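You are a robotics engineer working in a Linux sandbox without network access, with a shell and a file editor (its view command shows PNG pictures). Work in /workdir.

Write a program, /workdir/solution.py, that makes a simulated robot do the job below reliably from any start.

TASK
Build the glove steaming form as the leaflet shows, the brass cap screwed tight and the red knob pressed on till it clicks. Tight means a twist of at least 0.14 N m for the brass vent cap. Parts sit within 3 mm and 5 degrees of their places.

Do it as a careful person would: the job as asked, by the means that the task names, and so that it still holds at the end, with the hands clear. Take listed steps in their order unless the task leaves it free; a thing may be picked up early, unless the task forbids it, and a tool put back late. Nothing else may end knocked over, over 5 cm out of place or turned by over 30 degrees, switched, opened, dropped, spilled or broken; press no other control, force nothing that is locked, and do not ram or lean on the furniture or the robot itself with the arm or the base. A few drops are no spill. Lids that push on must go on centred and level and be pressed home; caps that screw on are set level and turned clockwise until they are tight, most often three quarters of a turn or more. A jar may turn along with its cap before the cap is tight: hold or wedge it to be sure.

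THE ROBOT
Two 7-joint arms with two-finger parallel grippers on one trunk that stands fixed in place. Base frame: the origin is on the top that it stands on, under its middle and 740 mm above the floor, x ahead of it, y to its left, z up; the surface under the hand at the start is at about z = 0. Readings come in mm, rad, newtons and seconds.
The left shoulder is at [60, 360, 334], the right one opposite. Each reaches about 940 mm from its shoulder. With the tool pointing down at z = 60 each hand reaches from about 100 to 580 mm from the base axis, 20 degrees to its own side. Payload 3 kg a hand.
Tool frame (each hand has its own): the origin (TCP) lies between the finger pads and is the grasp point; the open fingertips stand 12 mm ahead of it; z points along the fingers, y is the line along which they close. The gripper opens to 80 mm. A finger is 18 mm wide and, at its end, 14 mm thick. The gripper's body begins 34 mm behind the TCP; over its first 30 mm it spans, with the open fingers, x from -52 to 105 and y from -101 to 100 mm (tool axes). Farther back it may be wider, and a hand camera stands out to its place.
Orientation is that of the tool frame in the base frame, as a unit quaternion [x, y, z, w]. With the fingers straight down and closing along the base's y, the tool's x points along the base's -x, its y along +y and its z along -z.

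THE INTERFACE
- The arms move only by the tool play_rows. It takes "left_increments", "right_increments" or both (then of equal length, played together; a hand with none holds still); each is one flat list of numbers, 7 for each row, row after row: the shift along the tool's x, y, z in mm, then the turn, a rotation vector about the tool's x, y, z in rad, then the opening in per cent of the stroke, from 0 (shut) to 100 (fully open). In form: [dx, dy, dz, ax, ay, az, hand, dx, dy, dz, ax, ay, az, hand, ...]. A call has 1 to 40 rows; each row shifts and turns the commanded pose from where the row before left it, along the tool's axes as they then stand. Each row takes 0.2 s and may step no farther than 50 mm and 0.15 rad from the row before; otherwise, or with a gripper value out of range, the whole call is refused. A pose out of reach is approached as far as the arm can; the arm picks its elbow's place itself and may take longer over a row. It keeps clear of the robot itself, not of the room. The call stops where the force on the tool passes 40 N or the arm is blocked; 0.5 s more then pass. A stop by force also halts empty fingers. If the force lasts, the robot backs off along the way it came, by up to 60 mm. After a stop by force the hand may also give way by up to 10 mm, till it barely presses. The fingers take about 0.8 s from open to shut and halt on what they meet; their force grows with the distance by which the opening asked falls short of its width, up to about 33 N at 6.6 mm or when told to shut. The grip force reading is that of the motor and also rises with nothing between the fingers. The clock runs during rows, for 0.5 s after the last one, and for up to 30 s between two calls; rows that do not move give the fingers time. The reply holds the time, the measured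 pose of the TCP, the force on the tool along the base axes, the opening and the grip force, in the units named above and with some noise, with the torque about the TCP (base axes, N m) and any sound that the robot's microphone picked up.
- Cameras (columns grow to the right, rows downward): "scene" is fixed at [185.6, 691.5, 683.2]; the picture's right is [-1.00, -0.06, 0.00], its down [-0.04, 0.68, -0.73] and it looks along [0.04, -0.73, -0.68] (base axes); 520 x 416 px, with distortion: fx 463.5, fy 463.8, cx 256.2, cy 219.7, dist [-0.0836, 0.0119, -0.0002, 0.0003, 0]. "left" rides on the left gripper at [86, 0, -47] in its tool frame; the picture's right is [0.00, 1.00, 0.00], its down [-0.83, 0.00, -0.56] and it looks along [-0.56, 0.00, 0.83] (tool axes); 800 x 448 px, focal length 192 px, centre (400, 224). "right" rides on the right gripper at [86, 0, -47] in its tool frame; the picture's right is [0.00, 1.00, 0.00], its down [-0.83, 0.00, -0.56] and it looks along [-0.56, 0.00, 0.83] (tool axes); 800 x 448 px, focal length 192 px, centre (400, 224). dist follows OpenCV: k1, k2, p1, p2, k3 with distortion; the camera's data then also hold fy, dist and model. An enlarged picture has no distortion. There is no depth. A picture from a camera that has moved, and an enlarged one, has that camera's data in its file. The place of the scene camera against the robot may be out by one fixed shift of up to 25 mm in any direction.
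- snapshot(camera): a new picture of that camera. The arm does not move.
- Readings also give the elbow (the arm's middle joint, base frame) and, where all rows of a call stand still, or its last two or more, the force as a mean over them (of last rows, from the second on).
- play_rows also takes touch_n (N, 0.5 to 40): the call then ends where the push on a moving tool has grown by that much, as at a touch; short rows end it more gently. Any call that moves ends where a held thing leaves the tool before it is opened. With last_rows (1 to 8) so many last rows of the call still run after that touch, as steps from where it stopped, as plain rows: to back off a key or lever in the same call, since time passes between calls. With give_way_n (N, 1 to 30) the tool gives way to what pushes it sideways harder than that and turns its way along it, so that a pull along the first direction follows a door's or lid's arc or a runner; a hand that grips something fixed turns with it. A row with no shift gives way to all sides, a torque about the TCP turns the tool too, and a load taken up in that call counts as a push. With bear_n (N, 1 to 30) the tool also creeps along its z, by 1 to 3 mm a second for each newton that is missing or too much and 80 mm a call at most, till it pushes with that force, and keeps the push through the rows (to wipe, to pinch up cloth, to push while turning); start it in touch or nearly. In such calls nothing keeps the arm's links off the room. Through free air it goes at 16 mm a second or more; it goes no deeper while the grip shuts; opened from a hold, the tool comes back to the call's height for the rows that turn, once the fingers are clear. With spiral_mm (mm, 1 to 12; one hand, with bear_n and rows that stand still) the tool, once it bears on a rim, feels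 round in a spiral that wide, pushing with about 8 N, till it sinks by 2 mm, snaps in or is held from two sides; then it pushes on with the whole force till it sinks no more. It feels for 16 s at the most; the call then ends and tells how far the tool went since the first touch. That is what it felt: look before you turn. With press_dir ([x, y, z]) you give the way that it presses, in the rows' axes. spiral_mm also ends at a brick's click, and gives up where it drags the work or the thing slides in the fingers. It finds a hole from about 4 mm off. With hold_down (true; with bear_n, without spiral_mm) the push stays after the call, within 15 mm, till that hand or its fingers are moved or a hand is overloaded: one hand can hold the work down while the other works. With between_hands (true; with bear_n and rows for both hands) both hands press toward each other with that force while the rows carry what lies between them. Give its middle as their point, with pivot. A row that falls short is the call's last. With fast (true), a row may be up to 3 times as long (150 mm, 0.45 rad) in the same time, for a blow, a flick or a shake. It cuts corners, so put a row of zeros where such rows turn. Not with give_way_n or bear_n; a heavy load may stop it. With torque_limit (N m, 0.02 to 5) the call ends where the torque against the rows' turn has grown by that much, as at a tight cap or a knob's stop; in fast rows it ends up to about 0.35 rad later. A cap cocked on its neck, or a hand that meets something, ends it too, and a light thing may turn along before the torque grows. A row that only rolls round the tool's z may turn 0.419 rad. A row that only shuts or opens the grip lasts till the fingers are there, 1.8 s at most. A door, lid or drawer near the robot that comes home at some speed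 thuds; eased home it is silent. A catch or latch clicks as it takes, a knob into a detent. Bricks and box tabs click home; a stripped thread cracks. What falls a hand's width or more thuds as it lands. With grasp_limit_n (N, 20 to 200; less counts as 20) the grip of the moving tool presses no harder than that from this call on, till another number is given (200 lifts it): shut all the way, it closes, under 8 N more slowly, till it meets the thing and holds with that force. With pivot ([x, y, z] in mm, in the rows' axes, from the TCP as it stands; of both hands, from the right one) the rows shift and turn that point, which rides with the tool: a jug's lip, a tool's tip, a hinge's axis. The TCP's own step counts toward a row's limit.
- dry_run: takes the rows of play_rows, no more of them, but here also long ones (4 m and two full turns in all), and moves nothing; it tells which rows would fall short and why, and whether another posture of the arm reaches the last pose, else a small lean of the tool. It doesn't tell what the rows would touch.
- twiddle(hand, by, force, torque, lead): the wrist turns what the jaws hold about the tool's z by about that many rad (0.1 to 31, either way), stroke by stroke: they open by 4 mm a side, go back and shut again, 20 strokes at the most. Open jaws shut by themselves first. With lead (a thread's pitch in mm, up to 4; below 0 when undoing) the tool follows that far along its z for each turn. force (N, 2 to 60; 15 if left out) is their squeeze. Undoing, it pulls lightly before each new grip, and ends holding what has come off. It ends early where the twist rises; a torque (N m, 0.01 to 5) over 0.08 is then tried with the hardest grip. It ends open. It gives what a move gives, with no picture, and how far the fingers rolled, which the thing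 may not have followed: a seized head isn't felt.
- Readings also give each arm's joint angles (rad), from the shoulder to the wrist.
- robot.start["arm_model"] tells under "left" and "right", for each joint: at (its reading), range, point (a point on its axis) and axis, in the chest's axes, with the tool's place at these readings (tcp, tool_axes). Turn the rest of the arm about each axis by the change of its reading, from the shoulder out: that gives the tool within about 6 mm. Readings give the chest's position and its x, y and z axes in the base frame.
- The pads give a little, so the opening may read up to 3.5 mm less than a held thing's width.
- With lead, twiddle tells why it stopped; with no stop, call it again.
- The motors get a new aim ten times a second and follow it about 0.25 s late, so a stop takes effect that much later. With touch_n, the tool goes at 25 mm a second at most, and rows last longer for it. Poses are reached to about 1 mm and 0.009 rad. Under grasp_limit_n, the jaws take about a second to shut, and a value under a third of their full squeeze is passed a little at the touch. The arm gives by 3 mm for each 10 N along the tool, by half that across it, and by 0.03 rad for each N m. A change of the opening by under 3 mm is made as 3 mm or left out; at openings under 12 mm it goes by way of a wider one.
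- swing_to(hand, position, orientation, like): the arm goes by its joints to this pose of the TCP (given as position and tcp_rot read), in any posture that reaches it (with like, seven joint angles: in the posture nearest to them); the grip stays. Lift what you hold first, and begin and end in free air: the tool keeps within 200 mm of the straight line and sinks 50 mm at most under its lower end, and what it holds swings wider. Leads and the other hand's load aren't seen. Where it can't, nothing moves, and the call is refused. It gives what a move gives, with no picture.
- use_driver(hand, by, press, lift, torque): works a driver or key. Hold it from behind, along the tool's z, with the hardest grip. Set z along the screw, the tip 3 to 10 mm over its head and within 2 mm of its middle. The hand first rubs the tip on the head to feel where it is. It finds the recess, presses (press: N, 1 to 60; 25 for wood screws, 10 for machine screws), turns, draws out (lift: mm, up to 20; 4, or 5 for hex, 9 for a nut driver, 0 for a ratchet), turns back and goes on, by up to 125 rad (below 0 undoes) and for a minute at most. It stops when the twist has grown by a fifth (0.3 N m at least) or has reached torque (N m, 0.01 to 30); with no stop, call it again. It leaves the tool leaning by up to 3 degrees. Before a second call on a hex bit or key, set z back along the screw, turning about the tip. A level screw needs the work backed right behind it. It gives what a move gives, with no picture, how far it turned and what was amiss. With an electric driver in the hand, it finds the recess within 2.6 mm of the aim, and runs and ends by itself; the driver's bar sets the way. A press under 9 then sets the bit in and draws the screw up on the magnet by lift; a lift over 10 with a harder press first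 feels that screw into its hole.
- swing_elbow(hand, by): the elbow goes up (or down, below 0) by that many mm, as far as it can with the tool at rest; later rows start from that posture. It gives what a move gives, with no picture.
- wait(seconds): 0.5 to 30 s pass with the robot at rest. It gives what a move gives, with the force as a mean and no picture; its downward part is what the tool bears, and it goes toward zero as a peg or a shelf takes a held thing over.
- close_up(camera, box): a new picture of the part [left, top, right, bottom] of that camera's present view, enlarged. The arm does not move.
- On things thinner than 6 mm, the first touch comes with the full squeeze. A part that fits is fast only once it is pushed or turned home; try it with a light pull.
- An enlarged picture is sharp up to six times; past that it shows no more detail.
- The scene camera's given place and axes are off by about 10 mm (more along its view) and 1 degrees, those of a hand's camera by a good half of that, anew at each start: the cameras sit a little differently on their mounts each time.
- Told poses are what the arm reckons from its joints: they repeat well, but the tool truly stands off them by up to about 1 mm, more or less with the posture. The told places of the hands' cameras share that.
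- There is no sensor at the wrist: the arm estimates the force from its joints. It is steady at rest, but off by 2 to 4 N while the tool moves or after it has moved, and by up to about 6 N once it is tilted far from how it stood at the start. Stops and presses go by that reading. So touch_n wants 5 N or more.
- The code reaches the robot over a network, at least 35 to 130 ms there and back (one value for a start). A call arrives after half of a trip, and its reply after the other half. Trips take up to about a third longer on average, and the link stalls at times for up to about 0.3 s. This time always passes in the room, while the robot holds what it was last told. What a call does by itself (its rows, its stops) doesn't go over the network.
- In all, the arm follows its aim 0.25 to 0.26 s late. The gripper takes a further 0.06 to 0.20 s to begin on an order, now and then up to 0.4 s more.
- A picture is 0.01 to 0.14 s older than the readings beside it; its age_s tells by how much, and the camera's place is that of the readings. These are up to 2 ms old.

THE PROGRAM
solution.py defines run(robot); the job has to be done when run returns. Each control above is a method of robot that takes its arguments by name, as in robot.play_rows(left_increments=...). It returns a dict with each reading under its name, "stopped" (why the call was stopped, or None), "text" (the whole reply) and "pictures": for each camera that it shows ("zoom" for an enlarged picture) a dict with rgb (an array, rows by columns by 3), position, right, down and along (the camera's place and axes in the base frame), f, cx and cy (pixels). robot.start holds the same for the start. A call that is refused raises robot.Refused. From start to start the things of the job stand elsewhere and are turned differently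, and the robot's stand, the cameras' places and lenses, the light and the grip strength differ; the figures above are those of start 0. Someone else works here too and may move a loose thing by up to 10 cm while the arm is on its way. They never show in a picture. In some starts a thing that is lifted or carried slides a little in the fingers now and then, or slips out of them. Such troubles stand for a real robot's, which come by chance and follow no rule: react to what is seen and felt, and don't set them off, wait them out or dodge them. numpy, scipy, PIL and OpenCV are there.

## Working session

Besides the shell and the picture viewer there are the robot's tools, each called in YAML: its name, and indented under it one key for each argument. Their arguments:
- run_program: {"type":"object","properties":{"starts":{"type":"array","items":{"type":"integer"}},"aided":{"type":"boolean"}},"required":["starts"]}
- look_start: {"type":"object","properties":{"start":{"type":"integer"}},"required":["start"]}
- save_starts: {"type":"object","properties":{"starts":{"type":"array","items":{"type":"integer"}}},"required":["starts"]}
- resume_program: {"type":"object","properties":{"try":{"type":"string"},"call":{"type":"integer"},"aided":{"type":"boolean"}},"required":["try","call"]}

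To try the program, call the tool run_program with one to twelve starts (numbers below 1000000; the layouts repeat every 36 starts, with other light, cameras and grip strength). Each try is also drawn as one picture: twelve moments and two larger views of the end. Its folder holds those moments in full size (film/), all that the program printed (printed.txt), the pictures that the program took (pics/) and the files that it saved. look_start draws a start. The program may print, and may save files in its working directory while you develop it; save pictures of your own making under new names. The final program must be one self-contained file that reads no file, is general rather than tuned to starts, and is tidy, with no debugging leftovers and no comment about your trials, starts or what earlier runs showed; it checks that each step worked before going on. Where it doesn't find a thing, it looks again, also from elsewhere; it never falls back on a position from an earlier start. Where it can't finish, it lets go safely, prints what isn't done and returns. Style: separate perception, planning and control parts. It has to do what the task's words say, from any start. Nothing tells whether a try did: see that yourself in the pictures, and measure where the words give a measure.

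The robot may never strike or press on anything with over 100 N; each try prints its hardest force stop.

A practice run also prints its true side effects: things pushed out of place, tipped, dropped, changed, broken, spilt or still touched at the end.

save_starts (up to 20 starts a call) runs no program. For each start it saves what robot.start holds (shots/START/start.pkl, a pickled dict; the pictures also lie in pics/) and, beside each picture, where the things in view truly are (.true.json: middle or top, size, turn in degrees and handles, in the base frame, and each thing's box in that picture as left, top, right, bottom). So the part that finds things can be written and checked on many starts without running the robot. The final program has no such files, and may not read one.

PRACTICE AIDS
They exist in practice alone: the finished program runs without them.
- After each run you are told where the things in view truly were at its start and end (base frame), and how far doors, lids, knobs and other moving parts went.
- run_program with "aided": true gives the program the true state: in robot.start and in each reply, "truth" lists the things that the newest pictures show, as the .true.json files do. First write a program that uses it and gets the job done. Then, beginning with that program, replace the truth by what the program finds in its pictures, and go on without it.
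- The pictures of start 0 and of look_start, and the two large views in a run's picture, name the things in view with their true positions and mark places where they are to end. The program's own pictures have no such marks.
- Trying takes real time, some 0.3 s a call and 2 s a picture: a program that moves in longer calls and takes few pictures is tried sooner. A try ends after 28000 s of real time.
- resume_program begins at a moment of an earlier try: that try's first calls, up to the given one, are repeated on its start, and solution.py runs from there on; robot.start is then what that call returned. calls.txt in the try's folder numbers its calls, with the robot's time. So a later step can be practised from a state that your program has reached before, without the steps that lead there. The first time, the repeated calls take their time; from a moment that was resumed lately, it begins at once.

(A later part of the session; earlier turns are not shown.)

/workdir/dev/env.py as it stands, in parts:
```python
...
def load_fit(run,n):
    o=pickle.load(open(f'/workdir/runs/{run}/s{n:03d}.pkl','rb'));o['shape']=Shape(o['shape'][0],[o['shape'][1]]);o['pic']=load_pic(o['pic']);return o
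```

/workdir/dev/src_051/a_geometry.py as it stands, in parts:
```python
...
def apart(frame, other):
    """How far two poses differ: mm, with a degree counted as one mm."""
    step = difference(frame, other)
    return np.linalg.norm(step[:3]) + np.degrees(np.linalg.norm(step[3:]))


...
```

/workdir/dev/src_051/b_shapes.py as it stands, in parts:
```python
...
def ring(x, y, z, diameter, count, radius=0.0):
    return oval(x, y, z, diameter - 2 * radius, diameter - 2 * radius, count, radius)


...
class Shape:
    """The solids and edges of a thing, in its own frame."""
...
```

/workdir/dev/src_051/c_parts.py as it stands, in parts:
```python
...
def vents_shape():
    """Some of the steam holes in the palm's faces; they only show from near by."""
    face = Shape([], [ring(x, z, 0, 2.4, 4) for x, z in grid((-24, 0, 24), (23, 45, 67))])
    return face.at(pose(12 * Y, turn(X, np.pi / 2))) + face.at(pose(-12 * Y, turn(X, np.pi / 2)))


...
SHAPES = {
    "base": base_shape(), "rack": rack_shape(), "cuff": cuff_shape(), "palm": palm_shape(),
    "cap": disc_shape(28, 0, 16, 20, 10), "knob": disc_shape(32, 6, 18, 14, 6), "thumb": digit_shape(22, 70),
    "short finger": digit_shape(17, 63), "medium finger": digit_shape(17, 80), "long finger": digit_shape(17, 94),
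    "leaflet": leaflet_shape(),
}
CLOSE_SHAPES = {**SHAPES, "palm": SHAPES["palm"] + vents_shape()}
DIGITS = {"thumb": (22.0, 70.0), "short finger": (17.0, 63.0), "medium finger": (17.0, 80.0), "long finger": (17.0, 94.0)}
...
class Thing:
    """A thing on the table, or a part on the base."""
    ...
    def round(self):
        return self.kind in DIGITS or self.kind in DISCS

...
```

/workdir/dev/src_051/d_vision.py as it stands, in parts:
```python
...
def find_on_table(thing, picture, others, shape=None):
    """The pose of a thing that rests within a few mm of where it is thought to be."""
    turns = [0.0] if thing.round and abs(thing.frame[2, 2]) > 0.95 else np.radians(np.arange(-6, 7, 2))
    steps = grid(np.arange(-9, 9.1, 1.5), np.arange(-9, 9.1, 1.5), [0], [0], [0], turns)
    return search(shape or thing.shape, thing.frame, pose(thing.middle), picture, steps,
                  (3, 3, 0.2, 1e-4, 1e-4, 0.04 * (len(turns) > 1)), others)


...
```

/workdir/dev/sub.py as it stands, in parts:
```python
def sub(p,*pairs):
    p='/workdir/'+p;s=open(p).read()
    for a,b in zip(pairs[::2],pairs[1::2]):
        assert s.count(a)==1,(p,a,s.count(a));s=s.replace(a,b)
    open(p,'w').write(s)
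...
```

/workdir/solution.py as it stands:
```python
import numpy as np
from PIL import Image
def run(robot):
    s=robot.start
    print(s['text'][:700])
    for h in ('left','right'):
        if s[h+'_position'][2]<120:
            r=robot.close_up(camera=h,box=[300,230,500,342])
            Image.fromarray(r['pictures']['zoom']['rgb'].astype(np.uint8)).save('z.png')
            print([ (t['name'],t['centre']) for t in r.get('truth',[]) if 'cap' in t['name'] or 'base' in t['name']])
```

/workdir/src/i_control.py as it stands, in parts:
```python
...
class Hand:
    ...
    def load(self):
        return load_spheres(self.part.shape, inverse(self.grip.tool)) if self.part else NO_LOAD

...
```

```bash
cd /workdir; export OMP_NUM_THREADS=1 OPENBLAS_NUM_THREADS=1; python - <<'EOF'
import sys;sys.path.insert(0,'dev')
from sub import sub
sub('src/c_parts.py','''CLOSE_SHAPES = {**SHAPES, "palm": SHAPES["palm"] + vents_shape()}''','''CLOSE_SHAPES = {**SHAPES, "palm": SHAPES["palm"] + vents_shape(), "cap": SHAPES["cap"] + Shape([], [ring(0, 0, 16, 25.8, 32)])}''')
EOF
python dev/t_192.py; cat > dev/t_cap4.py <<'EOF'
exec(open('/workdir/dev/env.py').read())
res=[]
for d in sorted(glob.glob('/workdir/runs/0[3-5]*')):
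    for f in sorted(glob.glob(d+'/s[0-9]*.pkl')):
        o=pickle.load(open(f,'rb'))
        if o.get('kind')=='cap' and o['who'] in('see_loose',):
            o=load_fit(d.split('/')[-1],int(f[-7:-4]))
            a,b=(find_on_table(Thing('cap',o['frame'],S),o['pic'],o['others']) for S in (SHAPES['cap'],CLOSE_SHAPES['cap']))
            res.append((a.share,b.share,apart(a.frame,b.frame),o['frame'][2,2]))
            if b.share<.65 or res[-1][2]>.5: print(f[14:],np.array(res[-1]),round(a.merit),round(b.merit))
print(len(res),np.mean(res,0))
EOF
python dev/t_cap4.py
```

```text
mount 0.9425287356321839 [ 3.4   5.55 -7.57  0.63 -0.22  0.49]
loose [ 246.68 -209.41   -0.08] 0.9142857142857143 64
77 [ 249.67 -210.89   76.87] held [ -0.76   0.55 -20.78] [-0.01  0.01  1.  ] 0.7 42
77 [ 249.67 -210.89   76.87] held [ -1.28   1.2  -14.29] [-0.04  0.03  1.  ] 0.7454545454545455 41
77 [ 249.67 -210.89   76.87] held [ -0.51   0.44 -17.71] [-0.1   0.06  0.99] 0.9607843137254902 49
80 [208.36 165.1   94.46] held [ -0.67   0.26 -21.73] [-0.  0.  1.] 0.6349206349206349 40
80 [208.36 165.1   94.46] held [ -1.4    0.82 -15.05] [-0.05  0.02  1.  ] 0.7241379310344828 42
80 [208.36 165.1   94.46] held [ -1.42   0.81 -14.76] [-0.05  0.02  1.  ] 0.6551724137931034 38
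88 [208.85 164.96  64.48] held [ -1.46   0.85 -16.07] [-0.04  0.02  1.  ] 0.7241379310344828 42
88 [208.85 164.96  64.48] held [ -1.43   0.87 -15.08] [-0.04  0.02  1.  ] 0.7719298245614035 44
88 [208.85 164.96  64.48] held [ -1.34   0.78 -14.9 ] [-0.05  0.02  1.  ] 0.6964285714285714 39
81 [216.98  86.63   0.03] [206.62 164.84  30.03] 0.8701298701298701 67
97 [217.43  87.03   0.02] [207.63 165.31  30.02] 0.8660714285714286 97
044_start51/s016.pkl [ 0.54  0.54  0.   -1.  ] 5 5
044_start87/s007.pkl [0.71 0.74 0.51 1.  ] 18 36
047_start144/s001.pkl [0.7  0.87 1.01 1.  ] 16 52
047_start159/s007.pkl [0.67 0.73 0.96 1.  ] 14 35
049_start168/s001.pkl [0.74 0.7  0.55 1.  ] 21 29
049_start171/s001.pkl [0.66 0.71 0.57 1.  ] 16 34
049_start172/s001.pkl [0.76 0.72 0.51 1.  ] 25 36
052_start192/s001.pkl [0.76 0.64 0.52 1.  ] 26 21
052_start195/s006.pkl [0.65 0.64 0.34 1.  ] 13 22
057_start192/s001.pkl [0.7  0.62 0.38 1.  ] 20 20
057_start195/s006.pkl [0.7  0.68 0.65 1.  ] 16 26
77 [0.75 0.77 0.21 0.87]
```

```bash
cd /workdir; export OMP_NUM_THREADS=1 OPENBLAS_NUM_THREADS=1; cat src/*.py > solution.py; rm -rf dev/src_060; cp -r src dev/src_060; cp solution.py dev/solution_060.py; cat > dev/unused.py <<'EOF'
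import ast,re,collections
src=open('/workdir/solution.py').read();t=ast.parse(src)
uses=collections.Counter()
for n in ast.walk(t):
    if isinstance(n,ast.Name) and isinstance(n.ctx,ast.Load): uses[n.id]+=1
    if isinstance(n,ast.Attribute) and isinstance(n.ctx,ast.Load): uses[n.attr]+=1
for n in ast.walk(t):
    if isinstance(n,(ast.FunctionDef,ast.ClassDef)) and not uses[n.name] and not n.name.startswith('__'): print('unused def',n.name)
    if isinstance(n,ast.Name) and isinstance(n.ctx,ast.Store) and not uses[n.id] and n.id!='_': print('unused name',n.id,n.lineno)
    if isinstance(n,ast.Attribute) and isinstance(n.ctx,ast.Store) and not uses[n.attr]: print('unused attr',n.attr,n.lineno)
    if isinstance(n,ast.alias) and not uses[(n.asname or n.name).split('.')[0]]: print('unused import',n.name)
    if isinstance(n,ast.FunctionDef):
        L={m.id for m in ast.walk(n) if isinstance(m,ast.Name) and isinstance(m.ctx,ast.Load)}
        for a in n.args.args:
            if a.arg not in L and a.arg!='self': print('unused arg',n.name,a.arg)
        for m in ast.walk(n):
            if isinstance(m,ast.Name) and isinstance(m.ctx,ast.Store) and m.id not in L and m.id!='_': print('unused local',n.name,m.id)
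print('longest',max(map(len,src.split('\n'))),'lines',src.count('\n'));print(re.findall(r'open\(|pickle|truth|workdir',src))
EOF
python dev/unused.py; sed -n 1,30p solution.py
```

```text
unused def wrap
unused def run
unused def on_level
longest 143 lines 2575
[]
from contextlib import contextmanager
from functools import partial

import cv2
import numpy as np
from scipy.sparse.csgraph import dijkstra
from scipy.spatial.transform import Rotation

# =============================================================================
# Geometry (mm and rad; a pose is a 4 x 4 matrix)
# =============================================================================

X, Y, Z = np.eye(3)
DOWN = np.diag([-1.0, 1.0, -1.0])       # fingers down, camera looking along the base's x
HANDS = ("left", "right")


def unit(v):
    v = np.asarray(v, float)
    return v / np.maximum(np.linalg.norm(v, axis=-1, keepdims=True), 1e-12)


def turn(axis, angle):
    """Rotation matrices about one axis, for one angle or an array of them."""
    k = np.cross(np.eye(3), axis)
    angle = np.asarray(angle, float)[..., None, None]
    return np.eye(3) + np.sin(angle) * k + (1 - np.cos(angle)) * (k @ k)


def pose(place=(0, 0, 0), rotation=np.eye(3)):
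```

run_program:
  starts: [180,182,183,184,185,186,187,198,199,200,201,202]

```text
start 180: the program ran to its end; ended at 719 s after 464 calls; force stops 0; side effects: none; picture: runs/060_start180/film.png
truly, at the start (base frame, mm): glove form base middle [295.0, -100.0, 49.0], turned -90.0 degrees; cuff block middle [191.0, 151.0, 23.0], turned -142.0 degrees; palm plate middle [140.0, -7.0, 41.0], turned -130.0 degrees; medium finger middle [347.0, -454.0, 46.0], turned -94.0 degrees; long finger middle [361.0, -274.0, 53.0], turned -94.0 degrees; medium finger middle [354.0, -364.0, 46.0], turned -94.0 degrees; short finger middle [443.0, -549.0, 31.0], turned -54.0 degrees; thick thumb middle [444.0, -173.0, 11.0], turned 97.0 degrees; valve knob middle [229.0, -409.0, 9.0], turned 34.0 degrees; brass vent cap middle [150.0, -432.0, 8.0], turned -171.0 degrees; banded glove pair middle [582.0, -585.0, 30.0], turned -91.0 degrees; banded glove pair middle [590.0, -429.0, 30.0], turned -86.0 degrees; leaflet middle [529.0, 196.0, 133.0], turned -102.0 degrees; banded glove pair middle [577.0, -578.0, 10.0], turned -97.0 degrees; finger rack middle [354.0, -364.0, 11.0], turned -94.0 degrees; banded glove pair middle [591.0, -430.0, 10.0], turned -84.0 degrees
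truly, at the end (base frame, mm): glove form base middle [295.0, -100.0, 49.0], turned -90.0 degrees; cuff block middle [345.0, -100.0, 47.0], turned -90.0 degrees; palm plate middle [345.0, -88.0, 110.0], turned -90.0 degrees; medium finger middle [344.0, -71.0, 175.0], turned -46.0 degrees; long finger middle [345.0, -91.0, 182.0], turned -13.0 degrees; medium finger middle [344.0, -111.0, 175.0], turned 0.0 degrees; short finger middle [345.0, -130.0, 166.0], turned 22.0 degrees; thick thumb middle [345.0, -47.0, 128.0], turned -8.0 degrees; valve knob middle [255.0, -32.0, 41.0], turned 35.0 degrees; brass vent cap middle [255.0, -168.0, 38.0], turned -43.0 degrees
The form is built.

start 182: the program ran to its end; ended at 674 s after 457 calls; force stops 0; side effects: none; picture: runs/060_start182/film.png
truly, at the start (base frame, mm): glove form base middle [347.0, 234.0, 49.0], turned 85.0 degrees; cuff block middle [341.0, -9.0, 23.0], turned -116.0 degrees; palm plate middle [135.0, 65.0, 41.0], turned 7.0 degrees; medium finger middle [360.0, -340.0, 46.0], turned -89.0 degrees; long finger middle [356.0, -160.0, 53.0], turned -89.0 degrees; medium finger middle [358.0, -250.0, 46.0], turned -89.0 degrees; short finger middle [411.0, -91.0, 31.0], turned 45.0 degrees; thick thumb middle [258.0, -157.0, 11.0], turned 45.0 degrees; valve knob middle [262.0, -256.0, 9.0], turned 103.0 degrees; brass vent cap middle [502.0, -70.0, 8.0], turned 139.0 degrees; leaflet middle [576.0, 361.0, 133.0], turned -96.0 degrees; banded glove pair middle [590.0, -329.0, 30.0], turned -86.0 degrees; banded glove pair middle [591.0, -331.0, 10.0], turned -84.0 degrees; finger rack middle [358.0, -250.0, 11.0], turned -89.0 degrees; banded glove pair middle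 [582.0, -486.0, 30.0], turned -91.0 degrees; banded glove pair middle [577.0, -479.0, 10.0], turned -97.0 degrees
truly, at the end (base frame, mm): glove form base middle [346.0, 234.0, 49.0], turned 85.0 degrees; cuff block middle [296.0, 238.0, 47.0], turned 85.0 degrees; palm plate middle [296.0, 226.0, 110.0], turned 85.0 degrees; medium finger middle [295.0, 208.0, 175.0], turned -166.0 degrees; long finger middle [296.0, 228.0, 182.0], turned -125.0 degrees; medium finger middle [298.0, 248.0, 175.0], turned 177.0 degrees; short finger middle [299.0, 268.0, 166.0], turned 8.0 degrees; thick thumb middle [293.0, 184.0, 128.0], turned 175.0 degrees; valve knob middle [380.0, 163.0, 41.0], turned 30.0 degrees; brass vent cap middle [392.0, 298.0, 38.0], turned -135.0 degrees
Trying again: the right hand was stopped: stopped in row 5 (right hand): the held thing left the tool; the commanded pose is now the measured one.
The form is built.

start 183: the program ran to its end; ended at 710 s after 460 calls; force stops 0; side effects: none; picture: runs/060_start183/film.png
truly, at the start (base frame, mm): glove form base middle [300.0, 57.0, 49.0], turned 172.0 degrees; cuff block middle [77.0, 102.0, 23.0], turned -179.0 degrees; palm plate middle [341.0, 312.0, 41.0], turned 100.0 degrees; medium finger middle [364.0, -322.0, 46.0], turned -83.0 degrees; long finger middle [341.0, -144.0, 53.0], turned -83.0 degrees; medium finger middle [352.0, -233.0, 46.0], turned -83.0 degrees; short finger middle [275.0, -74.0, 31.0], turned -93.0 degrees; thick thumb middle [139.0, 6.0, 11.0], turned -61.0 degrees; valve knob middle [103.0, -159.0, 9.0], turned 145.0 degrees; brass vent cap middle [155.0, -91.0, 8.0], turned 137.0 degrees; leaflet middle [542.0, 246.0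, 133.0], turned -83.0 degrees; banded glove pair middle [540.0, -279.0, 30.0], turned -86.0 degrees; banded glove pair middle [541.0, -281.0, 10.0], turned -84.0 degrees; banded glove pair middle [532.0, -436.0, 30.0], turned -91.0 degrees; finger rack middle [352.0, -233.0, 11.0], turned -83.0 degrees; banded glove pair middle [527.0, -428.0, 10.0], turned -97.0 degrees
truly, at the end (base frame, mm): glove form base middle [299.0, 57.0, 49.0], turned 172.0 degrees; cuff block middle [292.0, 8.0, 47.0], turned 172.0 degrees; palm plate middle [304.0, 5.0, 110.0], turned 172.0 degrees; medium finger middle [322.0, 3.0, 175.0], turned -27.0 degrees; long finger middle [302.0, 6.0, 182.0], turned 38.0 degrees; medium finger middle [282.0, 8.0, 175.0], turned -55.0 degrees; short finger middle [262.0, 12.0, 166.0], turned 68.0 degrees; thick thumb middle [346.0, -1.0, 128.0], turned -114.0 degrees; valve knob middle [373.0, 86.0, 41.0], turned -163.0 degrees; brass vent cap middle [238.0, 106.0, 38.0], turned 148.0 degrees
Trying again: the left hand was stopped: stopped in row 4 (left hand): the held thing left the tool; the commanded pose is now the measured one.
The form is built.

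start 184: the program ran to its end; ended at 665 s after 453 calls; force stops 0; side effects: none; picture: runs/060_start184/film.png
truly, at the start (base frame, mm): glove form base middle [307.0, 149.0, 49.0], turned -79.0 degrees; cuff block middle [205.0, 309.0, 23.0], turned -31.0 degrees; palm plate middle [117.0, 119.0, 41.0], turned 88.0 degrees; medium finger middle [439.0, -213.0, 46.0], turned -91.0 degrees; long finger middle [442.0, -33.0, 53.0], turned -91.0 degrees; medium finger middle [441.0, -123.0, 46.0], turned -91.0 degrees; short finger middle [287.0, -114.0, 31.0], turned 78.0 degrees; thick thumb middle [322.0, -52.0, 11.0], turned -153.0 degrees; valve knob middle [480.0, 33.0, 9.0], turned 106.0 degrees; brass vent cap middle [195.0, -350.0, 8.0], turned -117.0 degrees; leaflet middle [575.0, 334.0, 133.0], turned -92.0 degrees; banded glove pair middle [590.0, -229.0, 30.0], turned -86.0 degrees; banded glove pair middle [591.0, -230.0, 10.0], turned -84.0 degrees; finger rack middle [441.0, -123.0, 11.0], turned -91.0 degrees; banded glove pair middle [582.0, -385.0, 30.0], turned -91.0 degrees; banded glove pair middle [577.0, -378.0, 10.0], turned -97.0 degrees
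truly, at the end (base frame, mm): glove form base middle [307.0, 150.0, 49.0], turned -79.0 degrees; cuff block middle [356.0, 159.0, 47.0], turned -79.0 degrees; palm plate middle [354.0, 171.0, 110.0], turned -80.0 degrees; medium finger middle [358.0, 149.0, 175.0], turned -79.0 degrees; long finger middle [354.0, 168.0, 182.0], turned -124.0 degrees; medium finger middle [350.0, 188.0, 175.0], turned -64.0 degrees; short finger middle [362.0, 129.0, 166.0], turned 149.0 degrees; thick thumb middle [347.0, 211.0, 128.0], turned -7.0 degrees; valve knob middle [255.0, 209.0, 41.0], turned 140.0 degrees; brass vent cap middle [280.0, 75.0, 38.0], turned 148.0 degrees
Trying again: the right hand was stopped: stopped in row 4 (right hand): the held thing left the tool; the commanded pose is now the measured one.
The form is built.

start 185: the program ran to its end; ended at 745 s after 470 calls; force stops 0; side effects: none; picture: runs/060_start185/film.png
truly, at the start (base frame, mm): glove form base middle [331.0, 200.0, 49.0], turned -46.0 degrees; cuff block middle [269.0, 369.0, 23.0], turned -29.0 degrees; palm plate middle [163.0, 105.0, 41.0], turned -81.0 degrees; medium finger middle [342.0, -201.0, 46.0], turned -87.0 degrees; long finger middle [333.0, -21.0, 53.0], turned -87.0 degrees; medium finger middle [337.0, -111.0, 46.0], turned -87.0 degrees; short finger middle [415.0, -250.0, 31.0], turned 79.0 degrees; thick thumb middle [405.0, -156.0, 11.0], turned 169.0 degrees; valve knob middle [181.0, -271.0, 9.0], turned -81.0 degrees; brass vent cap middle [232.0, 16.0, 8.0], turned -101.0 degrees; leaflet middle [572.0, 293.0, 133.0], turned -92.0 degrees; banded glove pair middle [590.0, -229.0, 30.0], turned -86.0 degrees; banded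 glove pair middle [591.0, -231.0, 10.0], turned -84.0 degrees; banded glove pair middle [582.0, -386.0, 30.0], turned -91.0 degrees; banded glove pair middle [577.0, -379.0, 10.0], turned -97.0 degrees; finger rack middle [337.0, -111.0, 11.0], turned -87.0 degrees
truly, at the end (base frame, mm): glove form base middle [331.0, 200.0, 49.0], turned -46.0 degrees; cuff block middle [367.0, 234.0, 47.0], turned -46.0 degrees; palm plate middle [358.0, 244.0, 110.0], turned -46.0 degrees; medium finger middle [373.0, 228.0, 175.0], turned -136.0 degrees; long finger middle [360.0, 242.0, 182.0], turned 178.0 degrees; medium finger middle [346.0, 257.0, 175.0], turned -119.0 degrees; short finger middle [387.0, 213.0, 166.0], turned 77.0 degrees; thick thumb middle [329.0, 273.0, 128.0], turned -27.0 degrees; valve knob middle [255.0, 221.0, 41.0], turned 143.0 degrees; brass vent cap middle [349.0, 123.0, 38.0], turned -163.0 degrees
Trying again: the thumb is not where it was.
The form is built.

start 186: the program ran to its end; ended at 592 s after 409 calls; force stops 0; side effects: none; picture: runs/060_start186/film.png
truly, at the start (base frame, mm): glove form base middle [251.0, -26.0, 49.0], turned 155.0 degrees; palm plate middle [402.0, 127.0, 41.0], turned -15.0 degrees; medium finger middle [273.0, -358.0, 46.0], turned -102.0 degrees; long finger middle [309.0, -181.0, 53.0], turned -102.0 degrees; medium finger middle [291.0, -269.0, 46.0], turned -102.0 degrees; short finger middle [186.0, -164.0, 31.0], turned -149.0 degrees; thick thumb middle [455.0, -34.0, 11.0], turned 122.0 degrees; valve knob middle [413.0, -362.0, 9.0], turned 168.0 degrees; brass vent cap middle [337.0, -443.0, 8.0], turned 106.0 degrees; leaflet middle [606.0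, 237.0, 133.0], turned -91.0 degrees; banded glove pair middle [590.0, -379.0, 30.0], turned -86.0 degrees; finger rack middle [291.0, -269.0, 11.0], turned -102.0 degrees; banded glove pair middle [591.0, -380.0, 10.0], turned -84.0 degrees; banded glove pair middle [582.0, -535.0, 30.0], turned -91.0 degrees; banded glove pair middle [577.0, -528.0, 10.0], turned -97.0 degrees
truly, at the end (base frame, mm): glove form base middle [251.0, -25.0, 49.0], turned 155.0 degrees; cuff block middle [230.0, -71.0, 47.0], turned 155.0 degrees; palm plate middle [241.0, -76.0, 110.0], turned 155.0 degrees; medium finger middle [257.0, -84.0, 175.0], turned -175.0 degrees; long finger middle [239.0, -75.0, 182.0], turned -70.0 degrees; medium finger middle [220.0, -66.0, 175.0], turned -147.0 degrees; short finger middle [203.0, -58.0, 166.0], turned -69.0 degrees; thick thumb middle [279.0, -94.0, 128.0], turned -114.0 degrees; valve knob middle [330.0, -18.0, 41.0], turned 158.0 degrees; brass vent cap middle [206.0, 39.0, 38.0], turned 154.0 degrees
The form is built.

start 187: the program ran to its end; ended at 715 s after 460 calls; force stops 0; side effects: none; picture: runs/060_start187/film.png
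truly, at the start (base frame, mm): glove form base middle [233.0, 78.0, 49.0], turned -92.0 degrees; cuff block middle [59.0, 197.0, 23.0], turned 149.0 degrees; palm plate middle [256.0, 276.0, 41.0], turned 69.0 degrees; medium finger middle [439.0, -177.0, 46.0], turned -78.0 degrees; long finger middle [401.0, -1.0, 53.0], turned -78.0 degrees; medium finger middle [420.0, -89.0, 46.0], turned -78.0 degrees; short finger middle [388.0, 162.0, 31.0], turned 40.0 degrees; thick thumb middle [217.0, -326.0, 11.0], turned -42.0 degrees; valve knob middle [347.0, -318.0, 9.0], turned -127.0 degrees; leaflet middle [520.0, 410.0, 133.0], turned -86.0 degrees; banded glove pair middle [590.0, -229.0, 30.0], turned -86.0 degrees; banded glove pair middle [591.0, -231.0, 10.0], turned -84.0 degrees; banded glove pair middle [582.0, -386.0, 30.0], turned -91.0 degrees; finger rack middle [420.0, -89.0, 11.0], turned -78.0 degrees; banded glove pair middle [577.0, -379.0, 10.0], turned -97.0 degrees
truly, at the end (base frame, mm): glove form base middle [233.0, 78.0, 49.0], turned -92.0 degrees; cuff block middle [283.0, 77.0, 47.0], turned -92.0 degrees; palm plate middle [283.0, 90.0, 110.0], turned -92.0 degrees; medium finger middle [283.0, 108.0, 175.0], turned -15.0 degrees; long finger middle [282.0, 87.0, 182.0], turned -76.0 degrees; medium finger middle [282.0, 67.0, 175.0], turned 132.0 degrees; short finger middle [281.0, 47.0, 166.0], turned -67.0 degrees; thick thumb middle [284.0, 131.0, 128.0], turned -34.0 degrees; valve knob middle [194.0, 148.0, 41.0], turned 156.0 degrees; brass vent cap middle [191.0, 12.0, 38.0], turned 54.0 degrees
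The form is built.

start 198: the program ran to its end; ended at 2061 s after 1172 calls; force stops 0; side effects: none; picture: runs/060_start198/film.png
truly, at the start (base frame, mm): glove form base middle [231.0, -55.0, 49.0], turned -52.0 degrees; cuff block middle [391.0, 128.0, 23.0], turned -136.0 degrees; palm plate middle [300.0, 192.0, 41.0], turned 117.0 degrees; medium finger middle [350.0, -410.0, 46.0], turned -90.0 degrees; long finger middle [350.0, -230.0, 53.0], turned -90.0 degrees; medium finger middle [350.0, -320.0, 46.0], turned -90.0 degrees; short finger middle [470.0, -176.0, 31.0], turned 170.0 degrees; thick thumb middle [274.0, -225.0, 11.0], turned -176.0 degrees; valve knob middle [398.0, -132.0, 9.0], turned -108.0 degrees; brass vent cap middle [420.0, -424.0, 8.0], turned 98.0 degrees; leaflet middle [580.0, 252.0, 133.0], turned -92.0 degrees; banded glove pair middle [590.0, -379.0, 30.0], turned -86.0 degrees; finger rack middle [350.0, -320.0, 11.0], turned -90.0 degrees; banded glove pair middle [591.0, -380.0, 10.0], turned -84.0 degrees; banded glove pair middle [582.0, -535.0, 30.0], turned -91.0 degrees; banded glove pair middle [577.0, -528.0, 10.0], turned -97.0 degrees
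truly, at the end (base frame, mm): glove form base middle [231.0, -55.0, 49.0], turned -52.0 degrees; cuff block middle [270.0, -24.0, 47.0], turned -52.0 degrees; palm plate middle [463.0, 541.0, 12.0], turned -165.0 degrees; medium finger middle [350.0, -410.0, 46.0], turned -90.0 degrees; long finger middle [350.0, -230.0, 53.0], turned -90.0 degrees; medium finger middle [350.0, -320.0, 46.0], turned -90.0 degrees; short finger middle [470.0, -176.0, 31.0], turned 170.0 degrees; thick thumb middle [274.0, -225.0, 11.0], turned -176.0 degrees; valve knob middle [157.0, -26.0, 41.0], turned -175.0 degrees; brass vent cap middle [241.0, -133.0, 38.0], turned 2.0 degrees
Trying again: the right hand was stopped: stopped in row 4 (right hand): the held thing left the tool; the commanded pose is now the measured one.
Trying again: the right arm was stopped: stopped (right hand): the held thing left the tool; the commanded pose is now the measured one.
Trying again: the palm did not go the whole way.
Trying again: the palm did not come between the fingers.
Trying again: the palm did not go the whole way.
Trying again: the palm did not come between the fingers.
Trying again: the palm did not come between the fingers.
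Trying again: the palm did not come between the fingers.
Trying again: the palm did not go the whole way.
Trying again: the palm did not go the whole way.
Trying again: the palm did not come between the fingers.
Trying again: the palm did not come between the fingers.
Trying again: no palm was found.
Trying again: something is in the way to the palm.
Trying again: no palm was found.
Trying again: something is in the way to the palm.
Trying again: no palm was found.
Trying again: something is in the way to the palm.
Trying again: no palm was found.
Trying again: no palm was found.
Trying again: no palm was found.
Stopped: no palm was found. Not done: palm, thumb, short finger, medium finger, medium finger, long finger.

start 199: the program ran to its end; ended at 687 s after 440 calls; force stops 0; side effects: none; picture: runs/060_start199/film.png
truly, at the start (base frame, mm): glove form base middle [255.0, 61.0, 49.0], turned -1.0 degrees; cuff block middle [223.0, 334.0, 23.0], turned 170.0 degrees; palm plate middle [314.0, 214.0, 41.0], turned 39.0 degrees; medium finger middle [383.0, -249.0, 46.0], turned -87.0 degrees; long finger middle [372.0, -70.0, 53.0], turned -87.0 degrees; medium finger middle [377.0, -159.0, 46.0], turned -87.0 degrees; short finger middle [175.0, -141.0, 31.0], turned 89.0 degrees; thick thumb middle [528.0, -66.0, 11.0], turned -148.0 degrees; valve knob middle [472.0, 29.0, 9.0], turned -142.0 degrees; brass vent cap middle [260.0, -261.0, 8.0], turned -165.0 degrees; banded glove pair middle [590.0, -229.0, 30.0], turned -86.0 degrees; finger rack middle [377.0, -159.0, 11.0], turned -87.0 degrees; banded glove pair middle [591.0, -231.0, 10.0], turned -84.0 degrees; leaflet middle [600.0, 433.0, 133.0], turned -94.0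 degrees; banded glove pair middle [582.0, -386.0, 30.0], turned -91.0 degrees; banded glove pair middle [577.0, -379.0, 10.0], turned -97.0 degrees
truly, at the end (base frame, mm): glove form base middle [255.0, 61.0, 49.0], turned -1.0 degrees; cuff block middle [255.0, 111.0, 47.0], turned -1.0 degrees; palm plate middle [243.0, 111.0, 110.0], turned -1.0 degrees; medium finger middle [225.0, 112.0, 175.0], turned 93.0 degrees; long finger middle [245.0, 112.0, 182.0], turned -94.0 degrees; medium finger middle [265.0, 111.0, 175.0], turned 120.0 degrees; short finger middle [285.0, 110.0, 166.0], turned 103.0 degrees; thick thumb middle [201.0, 112.0, 128.0], turned 71.0 degrees; valve knob middle [186.0, 22.0, 41.0], turned -99.0 degrees; brass vent cap middle [322.0, 20.0, 38.0], turned -135.0 degrees
The form is built.

start 200: the program ran to its end; ended at 658 s after 437 calls; force stops 0; side effects: none; picture: runs/060_start200/film.png
truly, at the start (base frame, mm): glove form base middle [255.0, 39.0, 49.0], turned 118.0 degrees; cuff block middle [211.0, 276.0, 23.0], turned -148.0 degrees; palm plate middle [367.0, 275.0, 41.0], turned 75.0 degrees; medium finger middle [435.0, -314.0, 46.0], turned -65.0 degrees; long finger middle [359.0, -151.0, 53.0], turned -65.0 degrees; medium finger middle [397.0, -233.0, 46.0], turned -65.0 degrees; short finger middle [225.0, -123.0, 31.0], turned 94.0 degrees; thick thumb middle [330.0, -434.0, 11.0], turned -131.0 degrees; valve knob middle [290.0, -214.0, 9.0], turned -86.0 degrees; brass vent cap middle [216.0, -191.0, 8.0], turned -158.0 degrees; leaflet middle [550.0, 364.0, 133.0], turned -97.0 degrees; banded glove pair middle [590.0, -329.0, 30.0], turned -86.0 degrees; banded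 glove pair middle [591.0, -331.0, 10.0], turned -84.0 degrees; banded glove pair middle [582.0, -486.0, 30.0], turned -91.0 degrees; banded glove pair middle [577.0, -479.0, 10.0], turned -97.0 degrees; finger rack middle [397.0, -233.0, 11.0], turned -65.0 degrees
truly, at the end (base frame, mm): glove form base middle [255.0, 39.0, 49.0], turned 118.0 degrees; cuff block middle [211.0, 16.0, 47.0], turned 118.0 degrees; palm plate middle [217.0, 5.0, 110.0], turned 118.0 degrees; medium finger middle [226.0, -11.0, 175.0], turned -121.0 degrees; long finger middle [216.0, 7.0, 182.0], turned 1.0 degrees; medium finger middle [207.0, 24.0, 175.0], turned -94.0 degrees; short finger middle [197.0, 42.0, 166.0], turned 107.0 degrees; thick thumb middle [236.0, -32.0, 128.0], turned -137.0 degrees; valve knob middle [322.0, -2.0, 41.0], turned -43.0 degrees
The form is built.

start 201: the program ran to its end; ended at 841 s after 560 calls; force stops 0; side effects: none; picture: runs/060_start201/film.png
truly, at the start (base frame, mm): glove form base middle [332.0, 111.0, 49.0], turned -88.0 degrees; cuff block middle [192.0, 326.0, 23.0], turned 12.0 degrees; palm plate middle [351.0, 318.0, 41.0], turned 123.0 degrees; medium finger middle [345.0, -227.0, 46.0], turned -87.0 degrees; long finger middle [335.0, -47.0, 53.0], turned -87.0 degrees; medium finger middle [340.0, -137.0, 46.0], turned -87.0 degrees; short finger middle [293.0, -357.0, 31.0], turned 87.0 degrees; thick thumb middle [192.0, -34.0, 11.0], turned -64.0 degrees; valve knob middle [155.0, 123.0, 9.0], turned -157.0 degrees; brass vent cap middle [466.0, -41.0, 8.0], turned 123.0 degrees; leaflet middle [569.0, 441.0, 133.0], turned -92.0 degrees; banded glove pair middle [582.0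, -386.0, 30.0], turned -91.0 degrees; banded glove pair middle [577.0, -379.0, 10.0], turned -97.0 degrees; banded glove pair middle [590.0, -229.0, 30.0], turned -86.0 degrees; banded glove pair middle [591.0, -231.0, 10.0], turned -84.0 degrees
truly, at the end (base frame, mm): glove form base middle [332.0, 111.0, 49.0], turned -88.0 degrees; cuff block middle [382.0, 113.0, 47.0], turned -88.0 degrees; palm plate middle [382.0, 125.0, 110.0], turned -89.0 degrees; medium finger middle [381.0, 142.0, 175.0], turned -16.0 degrees; long finger middle [382.0, 122.0, 182.0], turned -14.0 degrees; medium finger middle [382.0, 102.0, 175.0], turned -69.0 degrees; short finger middle [382.0, 82.0, 166.0], turned 59.0 degrees; thick thumb middle [381.0, 166.0, 128.0], turned -17.0 degrees; valve knob middle [290.0, 177.0, 41.0], turned 160.0 degrees; brass vent cap middle [294.0, 41.0, 38.0], turned 46.0 degrees
Trying again: the cap did not come between the fingers.
Trying again: the right arm does not get to where it is wanted.
Trying again: the left hand was stopped: stopped in row 5 (left hand): the held thing left the tool; the commanded pose is now the measured one.
The form is built.

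start 202: the program ran to its end; ended at 751 s after 484 calls; force stops 0; side effects: none; picture: runs/060_start202/film.png
truly, at the start (base frame, mm): glove form base middle [351.0, 302.0, 49.0], turned 103.0 degrees; cuff block middle [53.0, 212.0, 23.0], turned -49.0 degrees; palm plate middle [153.0, 195.0, 41.0], turned 78.0 degrees; medium finger middle [211.0, -335.0, 46.0], turned -101.0 degrees; long finger middle [247.0, -158.0, 53.0], turned -101.0 degrees; medium finger middle [229.0, -246.0, 46.0], turned -101.0 degrees; short finger middle [438.0, -266.0, 31.0], turned -58.0 degrees; thick thumb middle [469.0, -57.0, 11.0], turned 121.0 degrees; valve knob middle [314.0, -57.0, 9.0], turned -110.0 degrees; brass vent cap middle [163.0, 18.0, 8.0], turned -172.0 degrees; leaflet middle [577.0, 356.0, 133.0], turned -85.0 degrees; banded glove pair middle [590.0, -279.0, 30.0], turned -86.0 degrees; banded glove pair middle [591.0, -281.0, 10.0], turned -84.0 degrees; banded glove pair middle [582.0, -436.0, 30.0], turned -91.0 degrees; banded glove pair middle [577.0, -429.0, 10.0], turned -97.0 degrees
truly, at the end (base frame, mm): glove form base middle [351.0, 302.0, 49.0], turned 103.0 degrees; cuff block middle [302.0, 291.0, 47.0], turned 103.0 degrees; palm plate middle [304.0, 279.0, 110.0], turned 103.0 degrees; medium finger middle [308.0, 262.0, 175.0], turned -152.0 degrees; long finger middle [304.0, 281.0, 182.0], turned -122.0 degrees; medium finger middle [299.0, 301.0, 175.0], turned -153.0 degrees; short finger middle [295.0, 321.0, 166.0], turned -90.0 degrees; thick thumb middle [314.0, 239.0, 128.0], turned -157.0 degrees; valve knob middle [405.0, 245.0, 41.0], turned -113.0 degrees; brass vent cap middle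 [375.0, 378.0, 38.0], turned 21.0 degrees
Trying again: the left arm does not get to where it is wanted.
The form is built.
```

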